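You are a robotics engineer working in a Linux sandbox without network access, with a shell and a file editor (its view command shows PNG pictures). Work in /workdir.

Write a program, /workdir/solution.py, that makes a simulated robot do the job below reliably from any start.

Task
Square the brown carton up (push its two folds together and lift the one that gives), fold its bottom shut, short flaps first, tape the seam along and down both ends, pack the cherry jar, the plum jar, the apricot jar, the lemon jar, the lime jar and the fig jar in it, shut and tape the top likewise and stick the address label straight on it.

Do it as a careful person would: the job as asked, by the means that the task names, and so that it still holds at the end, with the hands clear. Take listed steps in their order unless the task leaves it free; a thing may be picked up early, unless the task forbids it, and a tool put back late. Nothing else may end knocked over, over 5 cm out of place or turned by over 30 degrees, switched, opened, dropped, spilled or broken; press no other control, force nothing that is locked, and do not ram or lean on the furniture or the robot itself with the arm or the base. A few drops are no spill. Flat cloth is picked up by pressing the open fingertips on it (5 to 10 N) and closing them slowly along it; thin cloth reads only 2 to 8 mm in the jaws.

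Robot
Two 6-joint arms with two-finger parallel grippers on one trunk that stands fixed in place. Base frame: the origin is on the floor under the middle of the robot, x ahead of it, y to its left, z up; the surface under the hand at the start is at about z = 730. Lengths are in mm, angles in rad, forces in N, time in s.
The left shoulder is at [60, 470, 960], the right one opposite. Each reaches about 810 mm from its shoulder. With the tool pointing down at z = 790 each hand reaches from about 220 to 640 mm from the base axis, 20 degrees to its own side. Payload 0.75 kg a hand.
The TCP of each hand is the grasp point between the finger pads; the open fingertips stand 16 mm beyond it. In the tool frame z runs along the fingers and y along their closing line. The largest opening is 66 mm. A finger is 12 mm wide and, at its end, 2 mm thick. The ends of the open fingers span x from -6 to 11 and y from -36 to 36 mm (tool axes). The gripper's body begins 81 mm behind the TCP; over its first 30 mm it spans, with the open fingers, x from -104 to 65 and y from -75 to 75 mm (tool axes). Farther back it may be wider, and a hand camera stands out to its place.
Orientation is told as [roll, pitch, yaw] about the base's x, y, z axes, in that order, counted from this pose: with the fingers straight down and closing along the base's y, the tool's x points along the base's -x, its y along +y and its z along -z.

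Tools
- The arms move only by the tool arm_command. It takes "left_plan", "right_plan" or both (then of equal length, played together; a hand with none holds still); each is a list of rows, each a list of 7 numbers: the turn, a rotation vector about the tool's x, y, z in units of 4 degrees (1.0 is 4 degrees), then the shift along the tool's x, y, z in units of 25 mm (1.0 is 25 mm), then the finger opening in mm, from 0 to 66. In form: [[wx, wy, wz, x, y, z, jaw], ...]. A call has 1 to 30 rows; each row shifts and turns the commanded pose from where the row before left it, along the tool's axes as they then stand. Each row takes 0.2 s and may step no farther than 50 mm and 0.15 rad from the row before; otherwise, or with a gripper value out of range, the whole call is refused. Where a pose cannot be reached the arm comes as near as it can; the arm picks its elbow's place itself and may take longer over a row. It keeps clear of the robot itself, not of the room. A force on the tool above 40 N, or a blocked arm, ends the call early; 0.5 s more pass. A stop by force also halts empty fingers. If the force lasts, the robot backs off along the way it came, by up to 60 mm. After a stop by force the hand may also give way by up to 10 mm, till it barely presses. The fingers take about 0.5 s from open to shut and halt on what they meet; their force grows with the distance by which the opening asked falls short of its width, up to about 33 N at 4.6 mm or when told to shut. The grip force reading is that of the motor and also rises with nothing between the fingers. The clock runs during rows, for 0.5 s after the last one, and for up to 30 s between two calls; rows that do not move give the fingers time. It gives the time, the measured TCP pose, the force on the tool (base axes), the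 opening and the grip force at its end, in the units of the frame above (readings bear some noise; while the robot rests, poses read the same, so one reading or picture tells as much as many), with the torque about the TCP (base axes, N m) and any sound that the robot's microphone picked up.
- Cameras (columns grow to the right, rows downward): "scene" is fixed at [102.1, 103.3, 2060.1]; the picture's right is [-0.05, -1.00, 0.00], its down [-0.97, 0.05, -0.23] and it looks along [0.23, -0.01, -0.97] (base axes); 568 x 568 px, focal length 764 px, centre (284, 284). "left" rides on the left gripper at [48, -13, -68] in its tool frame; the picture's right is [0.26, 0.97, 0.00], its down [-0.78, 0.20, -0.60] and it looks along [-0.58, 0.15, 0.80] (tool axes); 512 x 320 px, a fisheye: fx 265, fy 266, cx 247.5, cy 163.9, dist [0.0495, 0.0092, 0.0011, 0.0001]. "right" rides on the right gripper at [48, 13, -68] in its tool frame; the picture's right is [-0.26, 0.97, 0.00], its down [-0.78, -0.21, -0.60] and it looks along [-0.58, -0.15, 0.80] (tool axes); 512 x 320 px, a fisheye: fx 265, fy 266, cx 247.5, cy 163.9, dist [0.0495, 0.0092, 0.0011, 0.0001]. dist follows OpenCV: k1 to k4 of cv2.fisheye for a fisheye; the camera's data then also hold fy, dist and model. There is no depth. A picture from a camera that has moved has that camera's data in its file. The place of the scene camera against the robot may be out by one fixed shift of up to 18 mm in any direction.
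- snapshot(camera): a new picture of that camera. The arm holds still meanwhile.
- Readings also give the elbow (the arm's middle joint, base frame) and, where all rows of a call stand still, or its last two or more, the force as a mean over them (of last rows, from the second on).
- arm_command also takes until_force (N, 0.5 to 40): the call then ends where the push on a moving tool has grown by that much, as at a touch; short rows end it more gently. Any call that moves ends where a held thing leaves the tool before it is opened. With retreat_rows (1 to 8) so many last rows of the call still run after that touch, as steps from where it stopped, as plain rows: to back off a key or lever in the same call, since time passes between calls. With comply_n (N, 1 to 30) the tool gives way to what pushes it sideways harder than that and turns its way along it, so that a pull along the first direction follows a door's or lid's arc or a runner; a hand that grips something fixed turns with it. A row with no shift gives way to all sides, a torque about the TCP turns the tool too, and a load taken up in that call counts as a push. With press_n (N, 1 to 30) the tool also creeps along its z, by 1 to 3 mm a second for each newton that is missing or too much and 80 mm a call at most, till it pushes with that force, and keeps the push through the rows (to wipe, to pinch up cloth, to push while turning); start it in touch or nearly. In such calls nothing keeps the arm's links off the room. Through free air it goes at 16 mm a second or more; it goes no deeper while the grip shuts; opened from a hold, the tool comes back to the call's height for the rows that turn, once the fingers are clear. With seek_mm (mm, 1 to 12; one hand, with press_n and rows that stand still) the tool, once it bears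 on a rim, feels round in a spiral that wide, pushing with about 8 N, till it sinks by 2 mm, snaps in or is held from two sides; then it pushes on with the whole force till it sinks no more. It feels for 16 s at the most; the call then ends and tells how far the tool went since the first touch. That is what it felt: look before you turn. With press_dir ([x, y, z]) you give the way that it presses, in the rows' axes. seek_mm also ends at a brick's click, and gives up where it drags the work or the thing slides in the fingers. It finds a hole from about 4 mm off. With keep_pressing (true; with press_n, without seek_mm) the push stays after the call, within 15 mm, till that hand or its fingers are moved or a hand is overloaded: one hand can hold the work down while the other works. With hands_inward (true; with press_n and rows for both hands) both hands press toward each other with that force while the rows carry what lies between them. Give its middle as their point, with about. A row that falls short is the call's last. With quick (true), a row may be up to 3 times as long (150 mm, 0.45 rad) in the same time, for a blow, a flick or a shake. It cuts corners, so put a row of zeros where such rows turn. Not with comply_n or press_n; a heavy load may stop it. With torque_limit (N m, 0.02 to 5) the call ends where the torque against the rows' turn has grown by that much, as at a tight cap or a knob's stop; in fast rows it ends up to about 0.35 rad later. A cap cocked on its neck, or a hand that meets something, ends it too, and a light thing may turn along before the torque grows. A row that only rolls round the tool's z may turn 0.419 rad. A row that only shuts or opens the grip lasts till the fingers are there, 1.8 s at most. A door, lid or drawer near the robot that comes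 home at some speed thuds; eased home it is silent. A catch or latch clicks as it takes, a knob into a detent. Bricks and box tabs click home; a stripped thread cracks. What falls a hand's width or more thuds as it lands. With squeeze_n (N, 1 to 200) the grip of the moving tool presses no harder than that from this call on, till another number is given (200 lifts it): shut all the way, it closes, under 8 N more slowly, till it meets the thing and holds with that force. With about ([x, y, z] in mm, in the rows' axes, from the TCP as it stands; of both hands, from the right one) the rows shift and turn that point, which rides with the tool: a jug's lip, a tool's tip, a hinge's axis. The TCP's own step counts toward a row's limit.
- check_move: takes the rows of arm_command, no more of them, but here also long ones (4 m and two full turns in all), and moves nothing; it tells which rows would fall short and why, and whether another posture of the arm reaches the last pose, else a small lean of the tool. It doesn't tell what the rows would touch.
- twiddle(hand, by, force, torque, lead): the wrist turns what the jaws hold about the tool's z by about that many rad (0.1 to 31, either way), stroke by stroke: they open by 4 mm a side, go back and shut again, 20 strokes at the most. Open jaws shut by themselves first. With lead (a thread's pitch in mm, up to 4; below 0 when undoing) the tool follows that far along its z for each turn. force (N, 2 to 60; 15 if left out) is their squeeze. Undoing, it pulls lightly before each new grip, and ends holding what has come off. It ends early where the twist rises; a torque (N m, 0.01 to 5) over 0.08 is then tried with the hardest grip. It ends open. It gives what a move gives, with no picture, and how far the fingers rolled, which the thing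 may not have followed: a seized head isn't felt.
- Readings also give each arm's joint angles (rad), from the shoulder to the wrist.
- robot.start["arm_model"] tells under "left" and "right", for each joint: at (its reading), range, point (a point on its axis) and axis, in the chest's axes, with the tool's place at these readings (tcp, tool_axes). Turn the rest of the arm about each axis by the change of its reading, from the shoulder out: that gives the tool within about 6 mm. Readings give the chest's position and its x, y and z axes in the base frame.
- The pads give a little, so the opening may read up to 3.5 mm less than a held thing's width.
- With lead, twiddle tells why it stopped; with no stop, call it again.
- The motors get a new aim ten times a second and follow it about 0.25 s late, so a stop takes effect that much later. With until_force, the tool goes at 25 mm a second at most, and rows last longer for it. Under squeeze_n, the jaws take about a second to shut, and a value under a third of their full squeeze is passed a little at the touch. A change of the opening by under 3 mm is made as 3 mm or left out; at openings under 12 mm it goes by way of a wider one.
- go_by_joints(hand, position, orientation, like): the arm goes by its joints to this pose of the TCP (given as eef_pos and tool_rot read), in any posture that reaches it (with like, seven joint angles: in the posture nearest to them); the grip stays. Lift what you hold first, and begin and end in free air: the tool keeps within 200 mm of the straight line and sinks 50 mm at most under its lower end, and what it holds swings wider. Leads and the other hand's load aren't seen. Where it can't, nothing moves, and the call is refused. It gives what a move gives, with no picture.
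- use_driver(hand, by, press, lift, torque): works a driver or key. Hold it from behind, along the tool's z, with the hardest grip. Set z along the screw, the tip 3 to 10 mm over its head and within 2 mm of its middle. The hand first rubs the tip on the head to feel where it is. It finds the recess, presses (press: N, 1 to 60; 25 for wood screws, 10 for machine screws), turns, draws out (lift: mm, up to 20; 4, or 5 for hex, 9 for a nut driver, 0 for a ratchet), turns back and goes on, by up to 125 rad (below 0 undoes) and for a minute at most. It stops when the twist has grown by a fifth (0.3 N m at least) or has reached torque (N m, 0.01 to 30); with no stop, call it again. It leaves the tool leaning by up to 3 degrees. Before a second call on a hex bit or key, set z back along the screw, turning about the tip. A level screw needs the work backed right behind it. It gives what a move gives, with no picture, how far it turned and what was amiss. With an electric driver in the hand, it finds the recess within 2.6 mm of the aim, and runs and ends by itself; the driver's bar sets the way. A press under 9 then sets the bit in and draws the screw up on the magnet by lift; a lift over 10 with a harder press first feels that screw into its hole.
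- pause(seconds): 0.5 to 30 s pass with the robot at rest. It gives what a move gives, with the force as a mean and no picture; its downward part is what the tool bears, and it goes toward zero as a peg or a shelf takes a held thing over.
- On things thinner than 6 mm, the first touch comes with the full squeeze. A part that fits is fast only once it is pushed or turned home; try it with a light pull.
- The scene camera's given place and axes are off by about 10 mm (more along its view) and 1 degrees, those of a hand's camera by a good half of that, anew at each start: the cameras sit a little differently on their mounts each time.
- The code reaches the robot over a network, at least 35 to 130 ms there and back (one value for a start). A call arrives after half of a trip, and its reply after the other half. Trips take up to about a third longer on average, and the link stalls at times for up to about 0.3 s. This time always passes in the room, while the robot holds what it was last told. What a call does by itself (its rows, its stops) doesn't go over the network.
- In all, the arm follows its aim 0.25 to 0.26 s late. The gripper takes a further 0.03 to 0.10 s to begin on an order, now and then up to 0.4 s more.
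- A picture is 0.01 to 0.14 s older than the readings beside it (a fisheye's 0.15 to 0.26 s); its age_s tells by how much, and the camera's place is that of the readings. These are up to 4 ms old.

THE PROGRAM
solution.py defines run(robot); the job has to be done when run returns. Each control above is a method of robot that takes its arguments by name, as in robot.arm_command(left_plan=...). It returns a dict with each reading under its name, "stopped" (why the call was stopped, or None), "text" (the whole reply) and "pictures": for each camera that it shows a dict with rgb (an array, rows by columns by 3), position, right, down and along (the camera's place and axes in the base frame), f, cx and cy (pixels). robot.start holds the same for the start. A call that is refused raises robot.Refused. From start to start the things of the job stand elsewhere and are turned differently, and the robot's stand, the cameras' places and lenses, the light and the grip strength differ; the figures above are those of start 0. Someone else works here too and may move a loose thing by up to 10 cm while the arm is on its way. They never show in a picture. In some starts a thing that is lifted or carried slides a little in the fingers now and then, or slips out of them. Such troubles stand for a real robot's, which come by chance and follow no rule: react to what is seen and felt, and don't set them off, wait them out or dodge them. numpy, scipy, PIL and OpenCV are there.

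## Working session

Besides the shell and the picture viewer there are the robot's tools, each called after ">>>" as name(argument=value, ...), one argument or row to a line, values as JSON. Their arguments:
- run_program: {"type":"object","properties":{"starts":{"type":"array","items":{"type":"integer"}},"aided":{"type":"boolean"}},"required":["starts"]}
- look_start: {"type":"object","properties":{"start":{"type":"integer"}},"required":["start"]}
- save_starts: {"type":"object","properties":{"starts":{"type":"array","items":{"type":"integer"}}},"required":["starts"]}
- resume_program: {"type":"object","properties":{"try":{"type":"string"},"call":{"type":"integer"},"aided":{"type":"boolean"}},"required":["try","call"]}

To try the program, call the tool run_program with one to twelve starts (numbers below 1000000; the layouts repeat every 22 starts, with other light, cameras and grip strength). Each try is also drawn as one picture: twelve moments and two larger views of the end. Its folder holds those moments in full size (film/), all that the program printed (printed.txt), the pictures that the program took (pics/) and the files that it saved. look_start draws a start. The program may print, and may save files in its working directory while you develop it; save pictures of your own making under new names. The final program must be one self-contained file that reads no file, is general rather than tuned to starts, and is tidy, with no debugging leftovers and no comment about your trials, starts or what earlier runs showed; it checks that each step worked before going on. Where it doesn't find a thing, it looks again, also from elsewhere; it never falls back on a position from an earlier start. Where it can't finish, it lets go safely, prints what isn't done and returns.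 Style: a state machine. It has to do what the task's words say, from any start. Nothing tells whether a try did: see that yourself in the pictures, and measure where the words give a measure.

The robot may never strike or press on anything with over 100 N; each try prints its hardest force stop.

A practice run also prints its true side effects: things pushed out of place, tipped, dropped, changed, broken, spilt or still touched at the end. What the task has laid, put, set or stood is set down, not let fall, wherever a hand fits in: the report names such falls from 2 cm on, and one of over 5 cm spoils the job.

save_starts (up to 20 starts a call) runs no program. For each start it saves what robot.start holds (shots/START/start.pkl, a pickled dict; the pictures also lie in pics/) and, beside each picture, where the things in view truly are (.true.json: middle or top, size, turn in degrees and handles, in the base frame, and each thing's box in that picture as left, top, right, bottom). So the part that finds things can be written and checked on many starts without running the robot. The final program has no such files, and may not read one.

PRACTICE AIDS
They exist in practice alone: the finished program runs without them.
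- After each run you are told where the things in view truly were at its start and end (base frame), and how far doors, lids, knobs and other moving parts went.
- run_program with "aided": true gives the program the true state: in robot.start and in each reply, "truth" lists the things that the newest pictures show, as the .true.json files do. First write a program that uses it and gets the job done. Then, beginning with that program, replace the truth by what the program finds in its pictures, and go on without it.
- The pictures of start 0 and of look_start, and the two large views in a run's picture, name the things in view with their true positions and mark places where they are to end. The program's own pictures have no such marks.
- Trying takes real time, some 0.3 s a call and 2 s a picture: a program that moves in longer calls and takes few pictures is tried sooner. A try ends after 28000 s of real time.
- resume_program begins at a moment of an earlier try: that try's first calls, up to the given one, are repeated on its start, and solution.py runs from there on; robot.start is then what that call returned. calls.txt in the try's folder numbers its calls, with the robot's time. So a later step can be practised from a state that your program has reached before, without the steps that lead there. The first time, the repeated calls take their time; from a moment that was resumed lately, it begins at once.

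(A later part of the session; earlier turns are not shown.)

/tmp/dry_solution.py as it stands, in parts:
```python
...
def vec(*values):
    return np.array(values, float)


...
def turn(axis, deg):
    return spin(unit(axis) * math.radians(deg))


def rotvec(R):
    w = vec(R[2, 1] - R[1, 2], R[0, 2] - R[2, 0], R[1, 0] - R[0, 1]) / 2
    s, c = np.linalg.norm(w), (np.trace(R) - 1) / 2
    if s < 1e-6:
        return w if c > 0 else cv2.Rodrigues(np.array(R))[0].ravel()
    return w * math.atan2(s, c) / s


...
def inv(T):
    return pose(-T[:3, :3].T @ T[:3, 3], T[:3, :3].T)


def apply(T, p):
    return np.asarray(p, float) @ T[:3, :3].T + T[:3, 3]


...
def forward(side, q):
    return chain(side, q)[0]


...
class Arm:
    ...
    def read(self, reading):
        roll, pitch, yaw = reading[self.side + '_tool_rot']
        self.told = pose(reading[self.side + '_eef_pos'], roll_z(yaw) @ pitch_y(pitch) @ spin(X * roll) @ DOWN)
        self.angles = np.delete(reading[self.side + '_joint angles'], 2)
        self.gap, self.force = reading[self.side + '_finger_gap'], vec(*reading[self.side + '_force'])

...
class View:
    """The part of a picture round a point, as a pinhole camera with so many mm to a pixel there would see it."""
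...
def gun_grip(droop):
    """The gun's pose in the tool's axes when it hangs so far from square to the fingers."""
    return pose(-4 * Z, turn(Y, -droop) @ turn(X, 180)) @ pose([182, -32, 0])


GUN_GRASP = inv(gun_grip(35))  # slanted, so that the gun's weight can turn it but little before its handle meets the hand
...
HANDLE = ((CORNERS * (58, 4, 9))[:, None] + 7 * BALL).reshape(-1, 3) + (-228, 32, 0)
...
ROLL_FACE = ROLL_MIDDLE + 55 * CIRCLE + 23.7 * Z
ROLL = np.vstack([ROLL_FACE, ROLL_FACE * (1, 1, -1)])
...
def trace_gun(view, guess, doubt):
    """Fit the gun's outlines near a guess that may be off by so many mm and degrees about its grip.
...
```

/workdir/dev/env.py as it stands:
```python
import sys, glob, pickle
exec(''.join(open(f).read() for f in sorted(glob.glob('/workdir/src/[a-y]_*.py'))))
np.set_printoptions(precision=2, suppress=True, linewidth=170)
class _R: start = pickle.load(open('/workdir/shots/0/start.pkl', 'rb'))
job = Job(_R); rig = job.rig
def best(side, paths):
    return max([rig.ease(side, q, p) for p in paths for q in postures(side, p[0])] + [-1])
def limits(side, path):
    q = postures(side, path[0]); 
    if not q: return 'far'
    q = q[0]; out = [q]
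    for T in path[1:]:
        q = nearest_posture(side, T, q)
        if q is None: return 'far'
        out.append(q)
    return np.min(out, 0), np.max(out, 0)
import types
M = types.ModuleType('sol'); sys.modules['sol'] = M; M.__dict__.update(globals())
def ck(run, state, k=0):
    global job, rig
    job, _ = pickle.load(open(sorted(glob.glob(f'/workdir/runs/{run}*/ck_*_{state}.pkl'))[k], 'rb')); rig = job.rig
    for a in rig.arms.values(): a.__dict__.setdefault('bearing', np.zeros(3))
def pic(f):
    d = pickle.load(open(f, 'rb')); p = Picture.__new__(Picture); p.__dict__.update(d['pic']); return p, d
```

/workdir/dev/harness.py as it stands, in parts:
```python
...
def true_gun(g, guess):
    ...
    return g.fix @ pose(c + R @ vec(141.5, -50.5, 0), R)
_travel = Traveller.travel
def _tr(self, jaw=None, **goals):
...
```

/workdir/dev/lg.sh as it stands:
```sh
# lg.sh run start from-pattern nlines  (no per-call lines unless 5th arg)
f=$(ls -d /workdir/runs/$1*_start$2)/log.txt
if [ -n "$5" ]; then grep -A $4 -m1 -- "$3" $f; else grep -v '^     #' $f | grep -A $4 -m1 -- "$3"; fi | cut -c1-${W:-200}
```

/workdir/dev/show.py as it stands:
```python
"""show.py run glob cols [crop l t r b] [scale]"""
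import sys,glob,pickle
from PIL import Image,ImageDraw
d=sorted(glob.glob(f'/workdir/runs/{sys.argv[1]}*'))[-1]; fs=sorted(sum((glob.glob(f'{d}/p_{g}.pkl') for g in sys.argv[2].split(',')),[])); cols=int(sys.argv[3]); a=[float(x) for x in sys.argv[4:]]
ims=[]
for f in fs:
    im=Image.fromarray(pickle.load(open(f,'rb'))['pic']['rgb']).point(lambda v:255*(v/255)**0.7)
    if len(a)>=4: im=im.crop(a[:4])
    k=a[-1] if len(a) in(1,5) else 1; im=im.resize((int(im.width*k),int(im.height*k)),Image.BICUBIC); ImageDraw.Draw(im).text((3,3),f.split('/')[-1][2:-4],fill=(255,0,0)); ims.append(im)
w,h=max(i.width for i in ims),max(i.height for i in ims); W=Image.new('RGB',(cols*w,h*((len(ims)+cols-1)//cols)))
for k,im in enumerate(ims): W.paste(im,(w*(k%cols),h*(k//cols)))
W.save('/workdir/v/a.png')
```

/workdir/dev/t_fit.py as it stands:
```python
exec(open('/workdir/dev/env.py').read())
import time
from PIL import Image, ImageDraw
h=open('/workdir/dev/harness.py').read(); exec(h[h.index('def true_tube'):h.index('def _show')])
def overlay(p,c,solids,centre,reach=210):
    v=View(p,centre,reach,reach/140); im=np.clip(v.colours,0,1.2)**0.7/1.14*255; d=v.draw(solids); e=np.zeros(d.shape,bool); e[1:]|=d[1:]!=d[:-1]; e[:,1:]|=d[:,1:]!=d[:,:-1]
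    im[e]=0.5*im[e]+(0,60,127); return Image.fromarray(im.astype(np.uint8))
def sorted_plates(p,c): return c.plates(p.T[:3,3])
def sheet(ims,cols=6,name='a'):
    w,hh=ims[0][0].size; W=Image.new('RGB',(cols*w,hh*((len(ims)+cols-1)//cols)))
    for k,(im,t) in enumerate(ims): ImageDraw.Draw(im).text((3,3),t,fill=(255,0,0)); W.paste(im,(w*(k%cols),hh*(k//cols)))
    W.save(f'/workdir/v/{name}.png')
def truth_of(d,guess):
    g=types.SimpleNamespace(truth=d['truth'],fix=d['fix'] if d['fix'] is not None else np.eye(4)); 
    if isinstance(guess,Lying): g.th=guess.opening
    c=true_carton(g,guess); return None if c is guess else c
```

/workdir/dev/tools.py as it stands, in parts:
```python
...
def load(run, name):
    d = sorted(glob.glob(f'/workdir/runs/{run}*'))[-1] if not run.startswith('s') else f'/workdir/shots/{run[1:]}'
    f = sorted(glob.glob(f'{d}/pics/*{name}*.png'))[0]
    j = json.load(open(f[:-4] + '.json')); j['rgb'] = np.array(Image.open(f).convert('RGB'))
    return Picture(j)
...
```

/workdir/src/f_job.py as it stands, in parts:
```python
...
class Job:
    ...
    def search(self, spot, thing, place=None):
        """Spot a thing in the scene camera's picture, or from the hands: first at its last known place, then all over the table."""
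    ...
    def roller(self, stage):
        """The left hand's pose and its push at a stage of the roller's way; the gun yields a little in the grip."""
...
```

```bash
cd /workdir; python3 dev/show.py 096_start14 '102_scene,143_right' 2 1.25; python3 - <<'E'
import pickle,numpy as np
for s in range(22):
    p=pickle.load(open(f'/workdir/shots/{s}/start.pkl','rb'))['pictures']['scene']; print(s, np.round(p['position']).tolist(), np.round(p['along'],2).tolist(), round(p['f']), p['rgb'].shape[:2])
E
```

```text
0 [102.0, 103.0, 2060.0] [0.23, -0.01, -0.97] 764 (568, 568)
1 [192.0, 430.0, 1752.0] [0.35, -0.28, -0.9] 563 (568, 568)
2 [288.0, 359.0, 1715.0] [0.17, -0.28, -0.94] 553 (568, 568)
3 [99.0, 43.0, 1675.0] [0.41, 0.08, -0.91] 543 (568, 568)
4 [259.0, 367.0, 1701.0] [0.23, -0.3, -0.93] 512 (568, 568)
5 [68.0, -120.0, 1726.0] [0.3, 0.18, -0.94] 510 (568, 568)
6 [78.0, 150.0, 1693.0] [0.31, -0.07, -0.95] 588 (568, 568)
7 [226.0, -238.0, 1672.0] [0.17, 0.35, -0.92] 513 (568, 568)
8 [32.0, 166.0, 1715.0] [0.34, -0.08, -0.94] 527 (568, 568)
9 [70.0, 55.0, 1694.0] [0.29, -0.02, -0.96] 580 (568, 568)
10 [-52.0, 9.0, 2046.0] [0.38, 0.05, -0.92] 780 (568, 568)
11 [303.0, 198.0, 1739.0] [0.15, -0.15, -0.98] 473 (568, 568)
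12 [123.0, 256.0, 1715.0] [0.32, -0.16, -0.94] 525 (568, 568)
13 [43.0, 201.0, 1705.0] [0.29, -0.09, -0.95] 572 (568, 568)
14 [-500.0, -1780.0, 2164.0] [0.38, 0.74, -0.55] 780 (568, 568)
15 [101.0, 84.0, 1698.0] [0.34, 0.04, -0.94] 694 (568, 568)
16 [259.0, 221.0, 1705.0] [0.13, -0.15, -0.98] 495 (568, 568)
17 [255.0, -33.0, 1776.0] [0.09, 0.12, -0.99] 485 (568, 568)
18 [-99.0, 31.0, 2067.0] [0.34, 0.04, -0.94] 780 (568, 568)
19 [63.0, 204.0, 1704.0] [0.34, -0.08, -0.94] 628 (568, 568)
20 [204.0, -244.0, 1706.0] [0.19, 0.4, -0.9] 554 (568, 568)
21 [263.0, 388.0, 1739.0] [0.24, -0.18, -0.95] 492 (568, 568)
```

View /workdir/v/a.png

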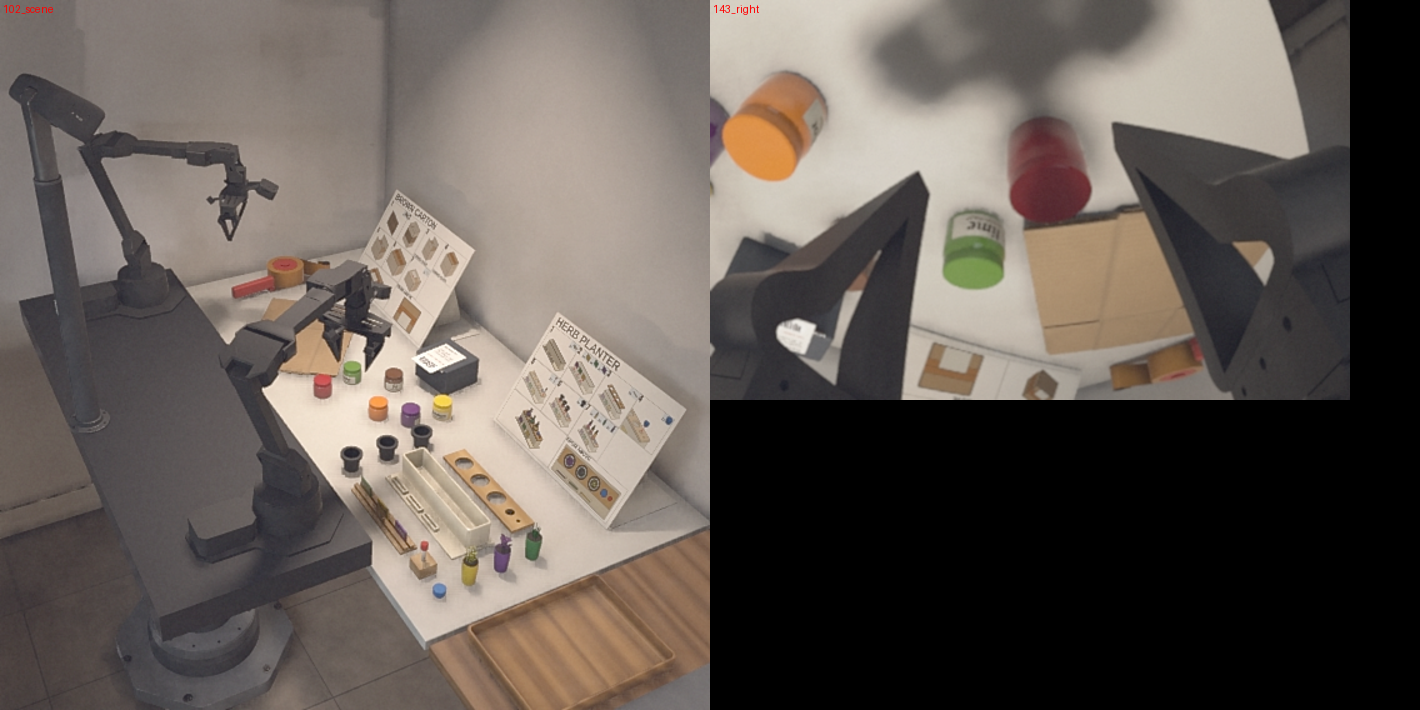

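```bash
cd /workdir; for s in 1 9; do echo == $s; sh dev/lg.sh 096 $s '^fetch_gun' 47 | sed 's/ S\[/ [/; s/ t\[[^]]*\]//; s/ R e\[[^]]*\] [0-9]*d F\[[^]]*\] g[0-9]*//' | cut -c1-170; done
```

```text
== 1
fetch_gun @240
  [393] gun [550,466,757] 7 err[-1.0,4.2,-2.3][-0.0,0.1,0.4]
  OFF left [ 0.03 -0.12  2.65 -1.3   0.08 -1.69] [ 0.05 -0.12  2.66 -1.57  0.1  -1.43]
  [400] pinched 21.8 L e[2,-1,1] 1d F[-5,0,3] g22 [325,33,31,0,82,51,85,48]
  [409] grip [144,33,109] droop 38 err[1.6,4.1,-8.3][-0.0,2.3,0.4]
aim_gun @251
  [420] grip [95,32,153] droop 58 err[-10.9,5.7,-68.6][0.0,21.1,2.5]
  [420] aimed L e[0,1,1] 0d F[0,-2,-7] g22 [325,36,31,0,82,51,87,50] roller[-156,3,44] h97 ax[0,1]
hold_shut @257
  [430] held L e[0,2,7] 1d F[0,-3,-5] g22 [326,39,32,0,90,90,90,88] roller[-158,3,49] h97 ax[0,1]
tape @262
  [432] (-160,40) {} L e[-2,1,6] 1d F[-1,9,-9] g22 [326,39,32,0,90,90,90,88] roller[-160,64,61] h98 ax[-1,20]
  [434] (-129,-55) {} L e[0,0,0] 1d F[1,-10,-2] g22 [326,39,32,0,90,90,90,88] roller[-129,62,-41] h97 ax[-2,20]
  [436] grip [99,33,150] droop 57 err[-7.9,3.0,-61.3][-0.0,18.7,1.4]
  [437] (-129,-55) {} L e[2,0,0] 0d F[0,-10,-2] g22 [326,39,32,0,90,90,90,88] roller[-128,57,-42] h97 ax[-1,19]
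  [440] (-120.5,-55) {} L e[2,1,1] 1d F[-3,-12,-3] g22 [326,39,32,0,90,90,90,88] roller[-119,50,-44] h96 ax[-2,16]
  [442] (-120.5,-30) {} L e[4,1,4] 1d F[-4,-2,-8] g22 [326,39,32,0,90,90,90,88] roller[-119,46,-19] h96 ax[-2,15]
  [444] (-120.5,0) {} L e[9,3,6] 2d F[-1,4,-6] g22 [326,39,32,0,90,90,90,89] roller[-108,43,15] h98 ax[-1,14]
  [446] (-126,14) {} L e[1,2,7] 1d F[-1,9,-8] g22 [326,39,32,0,90,90,90,89] roller[-128,42,26] h95 ax[0,13]
  [447] (-116,30) {} L e[-1,0,3] 1d F[1,-1,-7] g22 [326,39,32,0,90,90,90,89] roller[-118,41,39] h93 ax[0,13]
  [448] (-95,24) {} L e[-1,0,1] 1d F[2,-11,0] g22 [326,39,32,0,90,90,90,89] roller[-99,40,31] h93 ax[1,13]
  [449] grip [131,32,127] droop 45 err[1.8,1.6,-6.6][0.0,1.6,0.5]
  [451] (-95,24) {} L e[-1,1,2] 0d F[2,-8,-1] g22 [326,39,32,0,90,90,90,89] roller[-98,4,28] h92 ax[1,2]
  [455] (-95,14.5) {} L e[1,1,0] 1d F[-1,-1,-1] g22 [326,39,32,0,90,90,90,89] roller[-96,4,17] h93 ax[0,2]
  note: ['heard: rip']
  [456] (-93,14.5) {'rip': 1} L e[0,-1,-2] 1d F[0,-5,4] g22 [326,39,32,0,92,90,92,90] roller[-95,2,14] h93 ax[1,2]
  note: ['heard: rip']
  [458] (-70,14.5) {'rip': 2} L e[0,-1,-2] 0d F[-1,-7,6] g22 [326,39,32,0,94,91,93,90] roller[-75,4,13] h92 ax[1,2]
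  note: ['heard: rip, rip']
  [461] (-10,14.5) {'rip': 3} L e[1,0,-3] 0d F[2,-5,5] g22 [326,39,32,0,94,91,94,91] roller[-11,1,14] h87 ax[1,2]
  note: ['heard: rip, rip']
  [468] (50,14.5) {'rip': 1} L e[4,0,-3] 0d F[-3,3,-1] g22 [327,38,32,0,93,90,93,90] roller[52,0,14] h84 ax[1,2]
  note: ['heard: rip, rip']
  [471] (102,14.5) {'rip': 2} L e[8,4,-8] 1d F[-3,5,-4] g22 [327,38,32,0,93,90,93,90] roller[112,3,9] h81 ax[1,3]
  [473] (112,24) {} L e[5,3,4] 1d F[-7,3,-8] g22 [327,38,32,0,93,90,93,90] roller[120,0,30] h78 ax[1,1]
  [474] (128,20) {} L e[6,5,4] 1d F[-5,3,-5] g22 [327,38,32,0,92,90,93,90] roller[141,0,24] h64 ax[1,1]
  [476] (132,4) {} L e[7,6,2] 1d F[-8,2,-6] g22 [327,38,32,0,92,90,92,90] roller[142,0,5] h47 ax[2,1]
  [477] (128,-10) {} L e[6,5,1] 1d F[-10,2,-6] g22 [327,38,32,0,92,90,92,90] roller[140,-1,-13] h38 ax[1,0]
  [478] grip [132,33,124] droop 45 err[1.5,2.2,-3.3][-0.1,1.4,0.5]
  [480] (128,-10) {} L e[7,6,1] 1d F[-2,1,-2] g22 [327,38,32,0,92,90,92,90] roller[139,-3,-13] h37 ax[1,0]
  note: ['heard: rip']
  [483] (120.5,-12) {'rip': 1} L e[-1,-1,1] 1d F[16,1,-4] g22 [327,38,32,0,92,90,92,90] roller[122,-4,-16] h38 ax[2,0]
  note: ['heard: rip']
  [484] (120.5,-35) {'rip': 2} L e[-3,-4,8] 1d F[5,3,-1] g22 [327,38,32,0,92,90,92,90] roller[121,-6,-34] h39 ax[2,0]
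  note: ['heard: rip']
  [486] (120.5,-60) {'rip': 3} L e[-3,-4,7] 1d F[5,4,-1] g22 [327,38,32,0,92,90,92,90] roller[122,-6,-60] h39 ax[2,0]
  note: ['heard: snap']
  [488] (120.5,-58) {'snap': 1} L e[0,-1,8] 1d F[13,1,-1] g23 [327,37,32,0,92,90,92,90] roller[127,-9,-53] h59 ax[1,-1]
== 9
fetch_gun @254
  [415] gun [623,448,757] 2 err[1.8,-1.3,-2.2][-0.0,0.1,-0.3]
  [424] pinched 22.0 L e[3,-8,-1] 2d F[-2,0,3] g22 [333,39,36,0,84,50,85,51]
  [429] grip
TROUBLE fetch_gun the tape gun does not show in the hand [1868, 1877]
  [429] at L e[-6,0,-8] 2d F[1,0,-9] g22 [332,39,36,0,84,50,87,51] roller[483,185,-23] h162 ax[14,55]
recover @274
return_gun @278
  [442] down L e[7,-9,1] 2d F[-4,0,3] g22 [333,41,36,1,84,50,85,49] roller[486,170,-158] h178 ax[2,57]
  [454] look 283-289 [0.95] [333,41,36,0,84,50,85,49] err[1.0,-0.2,-0.2,0.1,-2.7,-0.0,0.0,0.0]
fetch_gun @289
  [467] gun [631,458,757] 8 err[1.3,-1.5,-2.1][-0.0,0.1,-0.4]
  [475] pinched 22.3 L e[7,-6,4] 2d F[-3,0,3] g22 [333,41,36,0,84,50,85,49]
  [481] grip [111,34,142] droop 53 err[3.5,-1.0,-3.1][-0.0,1.3,0.6]
aim_gun @305
  [492] grip [112,36,139] droop 53 err[2.7,2.2,-1.1][0.0,0.6,-0.1]
  [492] aimed L e[0,0,-2] 0d F[1,-12,2] g22 [326,42,35,0,84,46,87,50] roller[-153,-5,42] h96 ax[-1,1]
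hold_shut @312
  [502] held L e[1,1,0] 0d F[1,-7,-2] g22 [327,44,35,0,90,90,90,89] roller[-155,-4,44] h95 ax[-1,1]
tape @317
  [503] (-160,40) {} L e[1,0,-2] 1d F[0,-13,1] g22 [327,44,35,0,90,90,90,89] roller[-156,-7,41] h95 ax[-1,1]
  [506] (-129,-55) {} L e[3,-1,0] 1d F[1,-10,-2] g22 [327,44,35,0,90,90,90,89] roller[-124,-7,-53] h95 ax[-2,1]
  [507] grip [112,37,139] droop 53 err[3.1,-1.8,-0.6][0.0,0.5,-1.1]
  [508] (-129,-55) {} L e[4,0,1] 1d F[1,-6,-4] g22 [327,44,35,0,90,90,90,89] roller[-122,-7,-52] h95 ax[-2,1]
  [510] (-120.5,-55) {} L e[-1,-1,1] 1d F[-2,-11,-4] g22 [327,44,35,0,90,90,90,89] roller[-120,-8,-54] h94 ax[0,0]
  note: ['heard: rip']
  [512] (-120.5,-30) {'rip': 1} L e[1,-1,0] 1d F[-3,-1,-8] g22 [327,44,35,0,90,90,90,89] roller[-120,-10,-29] h94 ax[0,0]
  [514] (-120.5,0) {'rip': 1} L e[2,0,1] 1d F[-2,0,-7] g22 [327,44,35,0,90,90,90,89] roller[-118,-10,1] h94 ax[0,0]
  [515] (-126,14) {} L e[-1,-1,1] 1d F[-1,5,-8] g22 [327,44,35,0,90,90,90,89] roller[-128,-9,15] h93 ax[0,0]
  [517] (-116,30) {} L e[-2,-1,2] 1d F[0,-2,-6] g22 [327,44,35,0,90,90,90,89] roller[-118,-8,31] h91 ax[0,0]
  [518] (-95,24) {} L e[-1,-1,2] 1d F[1,-10,0] g22 [327,44,35,0,90,90,90,89] roller[-95,-7,25] h91 ax[0,0]
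  [519] grip [112,34,141] droop 53 err[2.7,-1.5,-4.1][-0.0,1.2,-0.8]
  [521] (-95,24) {} L e[0,1,8] 1d F[-1,7,-8] g22 [327,44,35,0,90,90,90,89] roller[-92,-6,33] h92 ax[0,0]
  [524] (-95,14.5) {} L e[-1,0,-1] 0d F[2,-9,3] g22 [327,44,35,0,90,90,90,89] roller[-92,-5,16] h92 ax[-1,1]
  note: ['heard: snap, rip']
  [526] (-93,14.5) {'rip': 1,'snap': 1} L e[-1,-1,-2] 0d F[2,-8,5] g22 [327,44,35,0,91,90,91,90] roller[-92,-5,14] h91 ax[-1,1]
  [527] (-70,14.5) {'rip': 1,'snap': 1} L e[-3,-2,-2] 0d F[0,-3,3] g22 [327,44,35,0,92,90,92,90] roller[-73,-3,13] h91 ax[-1,1]
  note: ['heard: rip, rip']
  [530] (-10,14.5) {'rip': 2,'snap': 1} L e[1,-1,-2] 0d F[2,-6,5] g22 [327,44,35,0,92,90,92,90] roller[-7,-5,14] h86 ax[-1,1]
  note: ['heard: rip, rip']
  [538] (50,14.5) {'rip': 1} L e[2,2,-2] 0d F[-3,4,-6] g22 [327,44,35,0,90,90,90,90] roller[59,-2,14] h83 ax[-1,1]
  note: ['heard: rip, rip']
  [541] (102,14.5) {'rip': 2} L e[6,3,-8] 1d F[-5,5,-6] g22 [327,44,35,0,90,90,90,90] roller[115,0,7] h80 ax[0,2]
  [543] (112,24) {} L e[4,4,5] 1d F[-8,4,-8] g22 [327,44,35,0,90,90,90,90] roller[125,-2,29] h77 ax[0,0]
  [544] (128,20) {} L e[5,6,4] 1d F[-8,2,-9] g22 [327,44,35,0,90,90,90,90] roller[143,-3,24] h63 ax[0,0]
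  [545] (132,4) {} L e[5,7,2] 2d F[-10,2,-6] g22 [327,44,35,0,90,90,90,90] roller[148,-2,4] h47 ax[0,-1]
  [547] (128,-10) {} L e[6,7,3] 2d F[-11,2,-7] g22 [327,44,35,0,90,90,90,90] roller[144,-2,-11] h37 ax[0,-1]
  [548] grip [112,36,142] droop 53 err[1.1,0.8,-5.1][-0.0,1.1,-0.1]
```

```bash
cd /workdir; cat > dev/tp.py <<'E'
import sys,re,glob
for d in sorted(glob.glob(f'/workdir/runs/{sys.argv[1]}*')):
    heard=''; out=''
    for l in open(d+'/log.txt'):
        if l.startswith('tape @'): out=f"{d[-7:]} {l.strip()} "
        if 'note:' in l and 'heard' in l: heard+=''.join(w[0].upper() for w in re.findall('rip|snap',l))
        m=re.match(r'\s+\[\d+\] \(([-\d.]+),([-\d.]+)\).*?(roller\[[^]]*\])? h',l) or re.match(r'\s+\[\d+\] \(([-\d.]+),([-\d.]+)\)()',l)
        if m:
            u,h=float(m[1]),float(m[2]); r=re.search(r'roller(\[[^]]*\])',l)
            if abs(abs(u)-120.5)<0.1 or h==14.5 and u in(-93,102) or heard: out+=f"{'N' if u<-110 else 'F' if u>105 else 'T'}{r[1] if r else (u,h)}{heard} "
            heard=''
        g=re.search(r'droop (\d+)(?: err(\S+))?',l)
        if g and out: out+=f"d{g[1]}{'!' if g[2] and abs(float(g[2].split('][')[1].split(',')[1]))>4 else ''} "
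        if 'heard {' in l or l.startswith('TROUBLE') and out: print(out); out=''
E
python3 dev/tp.py 096
```

```text
_start0 tape @423 d37 N[-120,10,-62] N[-119,8,-37]R N[-120,7,-7]R d39 T[-88,4,14]R T[-68,3,14]R T[-4,1,14]RR T[61,-3,14]RR T[118,-5,6]R d39 F[122,-6,-16]R F[122,-6,-35]R F[123,-6,-61]R F[126,-5,-58]S 
_start1 tape @262 d57! N[-119,50,-44] N[-119,46,-19] N[-108,43,15] d45 T[-95,2,14]R T[-75,4,13]R T[-11,1,14]RR T[52,0,14]RR T[112,3,9]RR d45 F[122,-4,-16]R F[121,-6,-34]R F[122,-6,-60]R F[127,-9,-53]S 
_start1 tape @347 d40 N[-122,9,-57]R N[-120,7,-34] N[-119,5,-3]R d43 T[-91,7,15]R T[-71,8,14]R T[-8,6,14]RR T[53,6,14]RR T[113,10,9]R d43 F[121,4,-16]R F[120,2,-31]R F[121,1,-57]R F[126,2,-56]S 
start12 tape @293 d52 N[-119,1,-49]R N[-120,-2,-26]R N[-112,-2,9]R d52 T[-92,0,14]R T[-71,-1,14]R T[-8,0,14]RR T[54,0,14]RR T[121,5,3]R d53 F[122,0,-21]R F[123,-4,-34] F[121,-3,-61]R F[126,-4,-55] F[153,-2,-46]S 
start17 tape @249 d44 N[-118,3,-55]R N[-120,2,-35]R N[-119,1,-4] N[-127,0,10]R d45 T[-112,5,8]R T[-19,6,15]R T[48,12,14]RR T[101,11,15]RR d41 F[122,2,-16]R F[123,3,-34]R F[121,1,-59]R F[126,2,-53]S 
start17 tape @672 d36 N[-119,3,-59]RSR N[-121,1,-39]SR N[-119,1,-9]R d40 T[-91,3,12]R T[-9,4,12]RR T[53,9,12]RR T[114,11,6]RR d40 F[121,1,-13]R F[123,2,-39]R F[121,1,-62]RSR F[126,2,-59]S 
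_start7 tape @253 d52 N[-121,-3,-54] N[-119,-1,-33]R N[-119,-4,2] d51 T[-92,-6,14]SR T[-35,-4,14]RR T[58,-2,14]RRR T[115,-1,8]R d52 F[123,-2,-25] F[122,-2,-46] F[121,-3,-68]R F[128,-8,-60] F[161,-1,61]S 
_start7 tape @332 d52 N[-119,-1,-52]R N[-119,-1,-31] N[-118,-1,1] d52 T[-94,0,14]SR T[-76,-2,14]R T[-9,1,14]RR T[52,1,15]RR T[114,3,8]RR d53 F[123,3,-11]R F[121,2,-33] F[122,2,-59]R F[125,-1,-54]S 
_start7 tape @439 d52 N[-119,1,-58] N[-119,1,-37] N[-120,-2,-6] d52 T[-94,1,15]R T[-94,1,14] T[-74,0,14]R T[-8,2,14]RR T[54,7,15]RR T[113,5,8]RR d52 F[122,7,-19]R F[120,5,-41]R F[122,6,-66] F[128,4,-59] F[163,10,61]S 
_start9 tape @317 d53 N[-120,-8,-54] N[-120,-10,-29]R N[-118,-10,1] d53 T[-92,-5,14]SR T[-7,-5,14]RR T[59,-2,14]RR T[115,0,7]RR d53 F[120,-1,-12] F[121,-4,-32] F[122,-3,-58] F[128,-3,-55]S 
_start9 tape @436 d55 N[-118,6,-58] N[-118,3,-34]R N[-119,3,1]R d55 T[-91,5,14]R T[-73,4,14]R T[-9,4,14]RR T[56,6,14]RR T[114,6,8]RR d56 F[121,4,-15] F[121,2,-38] F[122,3,-63] F[129,1,-59] F[163,5,-53]S 
```

```bash
cd /workdir; f() { awk -v a=$2 -v b=$3 '/^     #/{n=substr($1,2)+0; on=(n>=a&&n<=b)} on' runs/096_start$1/log.txt | sed 's/ S\[/ [/; s/ t\[[^]]*\]//; s/ R e\[[^]]*\] [0-9]*d F\[[^]]*\] g[0-9]*//; s/,90,90,90,[0-9]*\]/]/' | cut -c1-150; }; f 7 333 343; echo ...; f 7 360 368; echo; f 17 250 260
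```

```text
     #333 l n4 lag[5,5,23] 3d dq[-0.7,-2.1,-0.3,0.5,-0.6,0.3] F[1,-12,1] g21.8
  [528] (-160,40) {} L e[0,-3,0] 0d F[1,-12,1] g22 [326,37,36,0] roller[-160,-7,40] h95 ax[1,0]
     #334 l n8 lag[3,2,25] 3d dq[-0.6,-2.5,-0.2,0.5,-0.7,0.0] F[1,-9,-2] g21.8
  [530] (-129,-55) {} L e[2,-4,-2] 0d F[1,-9,-2] g22 [326,37,36,0] roller[-129,-7,-57] h95 ax[0,0]
  [531] grip [118,34,136] droop 52 err[0.5,-0.6,3.0][0.0,1.0,-0.2]
     #337 l n4 lag[4,-3,16] 2d dq[-0.6,-0.7,-1.6,1.0,0.1,-0.6] F[-1,1,-5] g21.8
  [532] (-129,-55) {} L e[2,-3,0] 1d F[-1,1,-5] g22 [326,37,36,0] roller[-128,-5,-55] h95 ax[0,1]
     #338 l n1 lag[0,2,25] 3d dq[-0.3,-2.3,-0.6,0.8,0.2,-0.5] F[1,-10,-3] g21.8
     #339 l n1 lag[2,-2,33] 4d dq[-0.3,-2.4,-1.5,0.5,-0.2,-0.1] F[0,-1,-7] g21.8
  note: ['heard: rip']
     #340 l n4 lag[13,6,24] 2d dq[-1.3,-2.3,-0.3,-0.5,0.1,-1.9] F[-3,-8,-5] g22.4
  [535] (-120.5,-55) {'rip': 1} L e[0,-1,3] 1d F[-3,-8,-5] g22 [326,37,36,0] roller[-119,-1,-52] h95 ax[0,1]
     #341 l n4 lag[12,4,32] 3d dq[-1.2,-2.3,-1.7,0.0,0.5,-1.9] F[-3,-2,-8] g22.4
  [537] (-120.5,-30) {'rip': 1} L e[1,0,0] 1d F[-3,-2,-8] g22 [326,37,36,0] roller[-119,-1,-31] h94 ax[0,1]
     #342 l n8 lag[12,3,23] 2d dq[-1.2,-1.2,-1.8,-0.1,0.6,-1.5] F[-3,0,-8] g22.4
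  [539] (-120.5,0) {'rip': 1} L e[1,1,2] 1d F[-3,0,-8] g22 [326,37,36,0] roller[-118,-1,1] h94 ax[1,1]
     #343 l n4 lag[3,-2,13] 2d dq[-0.4,-0.4,-1.5,0.6,0.0,-0.1] F[0,7,-9] g21.8
  [540] (-126,14) {} L e[0,1,6] 0d F[0,7,-9] g22 [326,37,36,0] roller[-126,0,18] h94 ax[1,1]
...
     #360 l n12 lag[3,-5,0] 1d dq[0.0,1.0,-1.4,0.7,0.5,0.8] F[-4,4,-4] g21.8
  [565] (102,14.5) {'rip': 2} L e[7,2,-7] 1d F[-4,4,-4] g22 [326,37,36,0] roller[114,3,8] h81 ax[1,2]
     #361 l n4 lag[4,-5,7] 1d dq[0.0,0.9,-2.2,0.3,0.6,0.9] F[-5,4,-8] g21.8
  [566] (112,24) {} L e[3,3,1] 1d F[-5,4,-8] g22 [326,37,36,0] roller[122,1,25] h77 ax[1,1]
     #362 l n4 lag[4,-5,6] 1d dq[0.1,0.8,-1.8,0.7,0.1,0.8] F[-9,4,-7] g21.8
  [568] (128,20) {} L e[4,5,1] 1d F[-9,4,-7] g22 [326,37,36,0] roller[140,4,20] h63 ax[1,1]
     #363 l n4 lag[2,-4,6] 1d dq[0.1,0.3,-1.3,0.9,0.1,1.0] F[-9,2,-8] g21.8
  [569] (132,4) {} L e[6,6,0] 2d F[-9,2,-8] g22 [326,37,36,0] roller[148,2,0] h48 ax[1,0]
     #364 l n4 lag[2,-3,4] 1d dq[0.1,0.5,-1.1,0.9,0.2,0.9] F[-8,1,-5] g21.8
  [571] (128,-10) {} L e[6,6,2] 2d F[-8,1,-5] g22 [326,37,36,0] roller[142,2,-14] h38 ax[1,-1]
  [572] grip [117,36,139] droop 53 err[-1.3,-0.9,-3.4][0.0,1.2,-0.3]
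     #367 l n4 lag[1,-2,6] 1d dq[0.1,-0.2,-0.4,0.7,-0.3,1.0] F[-11,2,-5] g21.8
  [573] (128,-10) {} L e[7,5,0] 1d F[-11,2,-5] g22 [326,37,36,0] roller[140,3,-13] h37 ax[2,0]
     #368 l n1 lag[-5,-4,25] 2d dq[0.5,-2.8,0.2,0.1,-0.6,1.3] F[12,-3,-4] g21.8

     #250 l n4 lag[7,-3,6] 1d dq[-1.0,0.4,-1.7,1.4,0.0,-1.1] F[0,10,-9] g21.7
  [396] (-160,40) {} L e[3,3,7] 1d F[0,10,-9] g22 [340,40,35,0] roller[-165,0,46] h95 ax[0,0]
     #251 l n8 lag[5,3,22] 3d dq[-0.8,-2.2,-0.0,0.7,-0.9,-0.0] F[0,-9,-2] g21.7
  [399] (-129,-55) {} L e[4,0,3] 1d F[0,-9,-2] g22 [340,40,35,0] roller[-131,-1,-51] h95 ax[-1,1]
  [400] grip [137,35,118] droop 44 err[1.5,-1.2,-3.4][0.0,1.4,0.3]
     #254 l n4 lag[5,2,26] 3d dq[-0.9,-2.2,-1.0,1.9,-0.0,-1.3] F[0,-6,-6] g21.7
  [401] (-129,-55) {} L e[5,0,3] 1d F[0,-6,-6] g22 [340,40,35,0] roller[-131,0,-53] h95 ax[-1,1]
     #255 l n1 lag[1,-5,9] 1d dq[-0.4,0.0,-1.5,1.5,-0.1,-0.8] F[0,6,-7] g21.7
     #256 l n1 lag[2,-7,7] 2d dq[-0.5,0.3,-1.5,1.0,-0.8,-0.3] F[-1,6,-7] g21.7
     #257 l n1 lag[2,-6,6] 2d dq[-0.5,0.3,-1.4,1.3,-0.6,-0.5] F[0,5,-4] g21.7
  note: ['heard: rip']
     #258 l n4 lag[13,3,9] 2d dq[-1.3,-0.6,-0.4,-0.3,0.0,-2.6] F[-4,-6,-4] g22.0
  [405] (-120.5,-55) {'rip': 1} L e[2,0,-2] 1d F[-4,-6,-4] g22 [340,40,35,0] roller[-118,3,-55] h97 ax[-1,1]
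  note: ['heard: rip']
     #259 l n4 lag[12,4,32] 3d dq[-1.3,-2.2,-1.6,0.1,0.3,-2.5] F[-3,-4,-8] g22.0
  [406] (-120.5,-30) {'rip': 2} L e[2,0,-6] 1d F[-3,-4,-8] g22 [340,40,35,0] roller[-120,2,-35] h97 ax[-1,1]
     #260 l n8 lag[12,5,32] 3d dq[-1.3,-2.1,-1.9,-0.1,0.4,-2.2] F[-3,-3,-8] g22.0
  [408] (-120.5,0) {'rip': 2} L e[2,0,-6] 1d F[-3,-3,-8] g22 [340,40,35,0] roller[-119,1,-4] h97 ax[0,1]
  note: ['heard: rip']
```

```bash
cd /workdir; ls runs/096_start1/p_2[4-7]*left* runs/096_start9/p_27*; cat /tmp/t9.py | head -40; python3 dev/show.py 096_start1 '251_left,257_left,266_left' 3 1
```

```text
runs/096_start1/p_244_left.pkl
runs/096_start1/p_251_left.pkl
runs/096_start1/p_257_left.pkl
runs/096_start1/p_266_left.pkl
runs/096_start1/p_277_left.pkl
runs/096_start9/p_273_left.pkl
runs/096_start9/p_274_scene.pkl
exec(open('/workdir/dev/t_fit.py').read())
exec(h[h.index('def true_gun'):h.index('def _find_gun')])
ints=lambda v:np.round(v,1).tolist()
_t=trace_gun
def trace_gun(*a):
    global SH; r=_t(*a); SH=r[1]; return r
ims=[]
for f in sorted(glob.glob('/workdir/runs/0[7-9]*/p_*_left.pkl')):
    p,d=pic(f)
    if d['state'] not in('fetch_gun','aim_gun','tape') or not d['truth'] or 'red tape gun' not in d['truth']: continue
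    up=d['truth']['red tape gun']['centre'][2]>800
    g=types.SimpleNamespace(truth=d['truth'],fix=d['fix'],loads={'left':[1]*up}); A=forward('left',d['q']['left']); T=true_gun(g,A[:3,:3]@inv(GUN_GRASP)[:3,:3] if up else np.eye(3))
    t0=time.process_time(); SH=0
    G=held_gun(p,A,[gun_grip(a) for a in (42,35,49,56)]) if up else spot_gun(p)
    if G is None: print(f[14:35],up,'none',SH); continue
    if up: G=A@G
    E=inv(T)@G; print(f[14:35],up,f'{SH:.2f}',ints(E[:3,3]),'grasp',ints(apply(E,GUN_GRASP[:3,3])-GUN_GRASP[:3,3]),ints(np.degrees(rotvec(E[:3,:3]))),f'{time.process_time()-t0:.1f}s')
    if not up: ims.append((overlay(p,None,[apply(G,s) for s in (ROLL,ROLL_FACE,HANDLE)],apply(G,[-170,45,0]),170),f[14:30]))
sheet(ims,6)Traceback (most recent call last):
  File "/workdir/dev/show.py", line 10, in <module>
    w,h=max(i.width for i in ims),max(i.height for i in ims); W=Image.new('RGB',(cols*w,h*((len(ims)+cols-1)//cols)))
        ~~~^^^^^^^^^^^^^^^^^^^^^^
ValueError: max() iterable argument is empty
```

```bash
cd /workdir; cat dev/t_fit.py; cat > /tmp/t9.py <<'E'
exec(open('/workdir/dev/t_fit.py').read())
exec(h[h.index('def true_gun'):h.index('_travel = ')])
ints=lambda v:np.round(v,1).tolist()
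ims=[]
for f in sorted(glob.glob('/workdir/runs/096*/p_*_left.pkl')):
    p,d=pic(f)
    if d['state'] not in('fetch_gun','aim_gun','tape') or not d['truth'] or 'red tape gun' not in d['truth']: continue
    if d['truth']['red tape gun']['centre'][2]<800: continue
    g=types.SimpleNamespace(truth=d['truth'],fix=d['fix'],loads={'left':[1]}); A=forward('left',d['q']['left']); T=true_gun(g,A[:3,:3]@inv(GUN_GRASP)[:3,:3])
    dr=lambda G:-math.degrees(rotvec(G[:3,:3] @ turn(X, 180))[1])
    view = View(p, apply(A @ gun_grip(42), [-175, 32, 16]), 75, 0.4)
    fits=[trace_gun(view, A @ gun_grip(a), vec(6, 2, 5, 1, 8, 3)) for a in (35,42,49,56)]
    G,sh=max(fits,key=lambda f:f[1]); E=inv(T)@G
    print(f[18:35],f'true {dr(inv(A)@T):.0f}',ints(apply(inv(A)@T,GUN_GRASP[:3,3])),[(round(dr(inv(A)@G)),round(s,2)) for G,s in fits],ints(E[:3,3]))
    if np.abs(E[:3,3]).max()>12 or sh<0.7: ims+=[(overlay(p,None,[apply(K,s) for s in (ROLL,ROLL_FACE,HANDLE)],apply(G,[-175,32,16]),90),f[18:35]) for K in (G,T)]
sheet(ims,4)
E
timeout 500 python3 /tmp/t9.py | sed 's/np.float64//g; s/, /,/g'
```

```text
exec(open('/workdir/dev/env.py').read())
import time
from PIL import Image, ImageDraw
h=open('/workdir/dev/harness.py').read(); exec(h[h.index('def true_tube'):h.index('def _show')])
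def overlay(p,c,solids,centre,reach=210):
    v=View(p,centre,reach,reach/140); im=np.clip(v.colours,0,1.2)**0.7/1.14*255; d=v.draw(solids); e=np.zeros(d.shape,bool); e[1:]|=d[1:]!=d[:-1]; e[:,1:]|=d[:,1:]!=d[:,:-1]
    im[e]=0.5*im[e]+(0,60,127); return Image.fromarray(im.astype(np.uint8))
def sorted_plates(p,c): return c.plates(p.T[:3,3])
def sheet(ims,cols=6,name='a'):
    w,hh=ims[0][0].size; W=Image.new('RGB',(cols*w,hh*((len(ims)+cols-1)//cols)))
    for k,(im,t) in enumerate(ims): ImageDraw.Draw(im).text((3,3),t,fill=(255,0,0)); W.paste(im,(w*(k%cols),hh*(k//cols)))
    W.save(f'/workdir/v/{name}.png')
def truth_of(d,guess):
    g=types.SimpleNamespace(truth=d['truth'],fix=d['fix'] if d['fix'] is not None else np.eye(4)); 
    if isinstance(guess,Lying): g.th=guess.opening
    c=true_carton(g,guess); return None if c is guess else c
start0/p_409_left true 35 [6.2,1.5,-2.7] [(36,(0.94)),(37,(0.93)),(47,(0.67)),(55,(0.59))] [-1.0,1.3,-3.8]
start0/p_416_left true 36 [6.9,-0.9,-3.6] [(36,(0.83)),(37,(0.82)),(52,(0.53)),(60,(0.64))] [-0.7,-0.7,-4.1]
start0/p_427_left true 36 [6.0,0.8,-3.8] [(36,(0.79)),(37,(0.81)),(51,(0.56)),(56,(0.63))] [0.8,3.5,-4.9]
start0/p_438_left true 38 [7.6,0.1,-3.8] [(36,(0.6)),(40,(0.91)),(47,(0.67)),(57,(0.53))] [0.6,0.9,-5.0]
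start0/p_455_left true 38 [5.8,0.8,-3.4] [(35,(0.64)),(39,(0.92)),(50,(0.49)),(59,(0.49))] [1.6,0.6,-3.2]
start1/p_251_left true 36 [0.1,2.2,-1.6] [(38,(0.87)),(38,(0.89)),(47,(0.61)),(54,(0.64))] [1.6,4.0,-8.0]
start1/p_257_left true 37 [0.8,-1.2,-0.5] [(36,(0.67)),(39,(0.7)),(49,(0.68)),(58,(0.71))] [-11.0,5.4,-68.2]
start1/p_266_left true 38 [0.8,-0.6,-1.2] [(36,(0.68)),(39,(0.72)),(40,(0.72)),(53,(0.66))] [2.3,4.4,-4.6]
start1/p_277_left true 44 [2.1,0.0,-1.0] [(39,(0.79)),(44,(0.88)),(45,(0.85)),(46,(0.8))] [0.9,2.2,-1.5]
start1/p_296_left true 44 [1.2,-0.1,-0.7] [(44,(0.9)),(45,(0.9)),(45,(0.9)),(46,(0.91))] [1.7,2.3,-6.0]
start1/p_337_left true 38 [1.3,2.4,-4.1] [(39,(0.86)),(40,(0.85)),(41,(0.82)),(50,(0.54))] [0.6,2.5,-5.3]
start1/p_343_left true 37 [0.9,-0.1,-3.9] [(35,(0.81)),(40,(0.76)),(41,(0.79)),(54,(0.73))] [0.4,3.2,3.7]
start1/p_351_left true 38 [0.8,-0.9,-4.4] [(39,(0.61)),(40,(0.77)),(47,(0.71)),(52,(0.71))] [2.9,2.3,-9.1]
start1/p_363_left true 41 [3.0,0.1,-3.4] [(38,(0.79)),(43,(0.83)),(43,(0.88)),(56,(0.64))] [1.9,2.5,-9.4]
start1/p_380_left true 41 [1.1,0.6,-3.1] [(42,(0.87)),(43,(0.87)),(43,(0.88)),(46,(0.83))] [2.4,3.0,-6.4]
start12/p_279_lef true 50 [5.0,1.0,3.9] [(50,(0.92)),(50,(0.93)),(51,(0.9)),(51,(0.9))] [-3.6,2.7,-1.4]
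start12/p_286_lef true 52 [2.9,6.0,-2.7] [(40,(0.61)),(45,(0.73)),(53,(0.88)),(53,(0.87))] [2.8,5.9,-4.2]
start12/p_297_lef true 51 [3.1,4.9,-2.4] [(43,(0.72)),(46,(0.76)),(52,(0.86)),(53,(0.72))] [3.0,5.9,-3.1]
start12/p_309_lef true 52 [3.9,5.8,-1.3] [(43,(0.56)),(51,(0.76)),(51,(0.75)),(53,(0.78))] [2.3,5.8,-5.3]
start12/p_328_lef true 52 [-0.2,2.6,-0.6] [(40,(0.58)),(53,(0.9)),(53,(0.91)),(54,(0.91))] [3.8,3.7,-1.8]
start17/p_237_lef true 35 [-2.3,3.6,-7.5] [(36,(0.84)),(36,(0.91)),(36,(0.87)),(53,(0.62))] [7.1,4.2,-4.6]
start17/p_244_lef true 42 [4.6,-2.6,-2.3] [(38,(0.61)),(44,(0.89)),(44,(0.88)),(54,(0.68))] [-0.3,-1.8,-3.0]
start17/p_253_lef true 42 [3.4,-2.5,-3.2] [(37,(0.62)),(44,(0.92)),(44,(0.91)),(44,(0.91))] [1.8,-1.2,-4.3]
start17/p_265_lef true 44 [5.1,-2.9,-2.9] [(36,(0.55)),(45,(0.98)),(46,(0.99)),(54,(0.62))] [1.0,-1.7,-6.0]
start17/p_282_lef true 40 [7.8,-0.4,-2.5] [(41,(0.94)),(41,(0.93)),(42,(0.94)),(53,(0.55))] [-1.6,-0.4,-5.7]
start17/p_658_lef true 35 [-3.2,3.2,-8.3] [(35,(0.92)),(36,(0.91)),(36,(0.91)),(51,(0.57))] [5.4,2.5,-3.6]
start17/p_665_lef true 35 [0.9,-1.9,-3.2] [(36,(0.91)),(36,(0.89)),(36,(0.9)),(55,(0.53))] [-0.7,0.3,-2.2]
start17/p_676_lef true 35 [-0.0,-2.3,-4.1] [(36,(0.92)),(36,(0.92)),(36,(0.92)),(46,(0.65))] [0.4,-0.6,-2.0]
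start17/p_686_lef true 38 [2.3,-2.3,-4.3] [(40,(0.99)),(40,(0.98)),(40,(0.98)),(40,(0.98))] [-0.0,-2.7,-5.3]
start17/p_705_lef true 39 [4.1,-0.3,-6.1] [(40,(0.92)),(40,(0.93)),(40,(0.94)),(52,(0.65))] [-0.1,0.4,-5.3]
start7/p_239_left true 51 [-3.5,1.6,-7.0] [(40,(0.61)),(48,(0.82)),(53,(0.9)),(55,(0.82))] [7.5,-0.9,-4.1]
start7/p_246_left true 50 [-1.8,0.3,-1.2] [(38,(0.66)),(47,(0.64)),(52,(0.83)),(53,(0.85))] [2.0,0.7,-2.8]
start7/p_257_left true 51 [-1.6,-0.5,-1.9] [(39,(0.72)),(49,(0.78)),(52,(0.87)),(52,(0.87))] [1.3,-2.5,0.5]
start7/p_269_left true 51 [-0.4,0.6,-0.8] [(42,(0.58)),(51,(0.92)),(52,(0.9)),(53,(0.9))] [0.9,-0.7,3.7]
start7/p_286_left true 51 [5.7,0.2,-0.9] [(40,(0.59)),(52,(0.93)),(53,(0.93)),(53,(0.92))] [-2.0,-1.3,-4.8]
start7/p_320_left true 51 [-2.0,2.8,-5.3] [(42,(0.6)),(51,(0.94)),(52,(0.94)),(54,(0.8))] [6.1,0.4,0.3]
start7/p_327_left true 51 [-0.4,-0.3,0.9] [(42,(0.69)),(47,(0.61)),(52,(0.86)),(53,(0.84))] [-0.1,-2.1,3.0]
start7/p_336_left true 51 [-0.3,-0.5,0.5] [(42,(0.64)),(51,(0.91)),(52,(0.89)),(53,(0.87))] [0.2,-0.9,4.8]
start7/p_347_left true 51 [0.2,0.5,0.8] [(40,(0.65)),(52,(0.93)),(52,(0.93)),(53,(0.94))] [1.5,-1.7,0.2]
start7/p_366_left true 51 [6.0,-0.5,-0.1] [(40,(0.6)),(51,(0.9)),(52,(0.91)),(53,(0.91))] [-1.4,-1.4,-4.7]
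start7/p_426_left true 51 [-2.7,1.1,-6.4] [(44,(0.63)),(50,(0.91)),(52,(0.94)),(54,(0.84))] [7.3,-1.0,-0.9]
start7/p_432_left true 50 [-0.9,0.3,-0.6] [(41,(0.56)),(46,(0.61)),(52,(0.8)),(53,(0.79))] [1.2,-0.9,0.8]
start7/p_443_left true 50 [-0.6,-1.0,-1.6] [(38,(0.56)),(46,(0.62)),(52,(0.88)),(52,(0.88))] [1.6,-1.9,0.6]
start7/p_454_left true 51 [0.6,0.3,-0.1] [(39,(0.62)),(43,(0.63)),(52,(0.95)),(52,(0.95))] [1.4,-2.0,2.0]
start7/p_472_left true 51 [6.1,-0.3,-0.5] [(39,(0.58)),(43,(0.6)),(52,(0.92)),(53,(0.9))] [-2.2,-2.8,-3.3]
start9/p_273_left true 49 [4.5,-0.2,-3.1] [(37,(0.52)),(41,(0.6)),(55,(0.56)),(56,(0.59))] [-1.4,0.2,23.1]
start9/p_305_left true 52 [-1.3,-1.1,-2.2] [(50,(0.83)),(50,(0.85)),(53,(0.92)),(53,(0.93))] [3.5,-1.0,-3.1]
start9/p_312_left true 52 [-0.8,3.1,-3.7] [(36,(0.64)),(53,(0.93)),(53,(0.91)),(53,(0.91))] [2.7,2.2,-1.2]
start9/p_321_left true 52 [-1.2,2.2,-4.7] [(38,(0.63)),(53,(0.9)),(53,(0.92)),(53,(0.94))] [3.1,-1.8,-1.1]
start9/p_331_left true 52 [1.0,1.9,-3.5] [(36,(0.52)),(53,(0.96)),(53,(0.95)),(54,(0.97))] [2.7,-1.4,-5.5]
start9/p_350_left true 52 [3.3,1.6,-2.5] [(43,(0.49)),(53,(0.95)),(54,(0.95)),(54,(0.94))] [1.1,0.8,-5.0]
start9/p_422_left true 53 [-2.0,-0.6,-2.4] [(49,(0.84)),(49,(0.82)),(53,(0.91)),(54,(0.86))] [3.8,-0.3,0.1]
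start9/p_429_left true 54 [0.2,2.8,1.4] [(36,(0.47)),(47,(0.62)),(55,(0.9)),(56,(0.89))] [2.8,2.3,-4.0]
start9/p_440_left true 54 [0.3,2.5,1.5] [(38,(0.55)),(48,(0.64)),(55,(0.96)),(55,(0.96))] [2.6,2.0,-3.7]
start9/p_452_left true 54 [1.5,2.5,2.5] [(40,(0.61)),(42,(0.64)),(55,(0.95)),(55,(0.96))] [2.7,-0.0,-5.2]
start9/p_468_left true 55 [3.1,1.5,3.8] [(41,(0.55)),(44,(0.52)),(56,(0.94)),(56,(0.94))] [1.1,0.6,-3.3]
```

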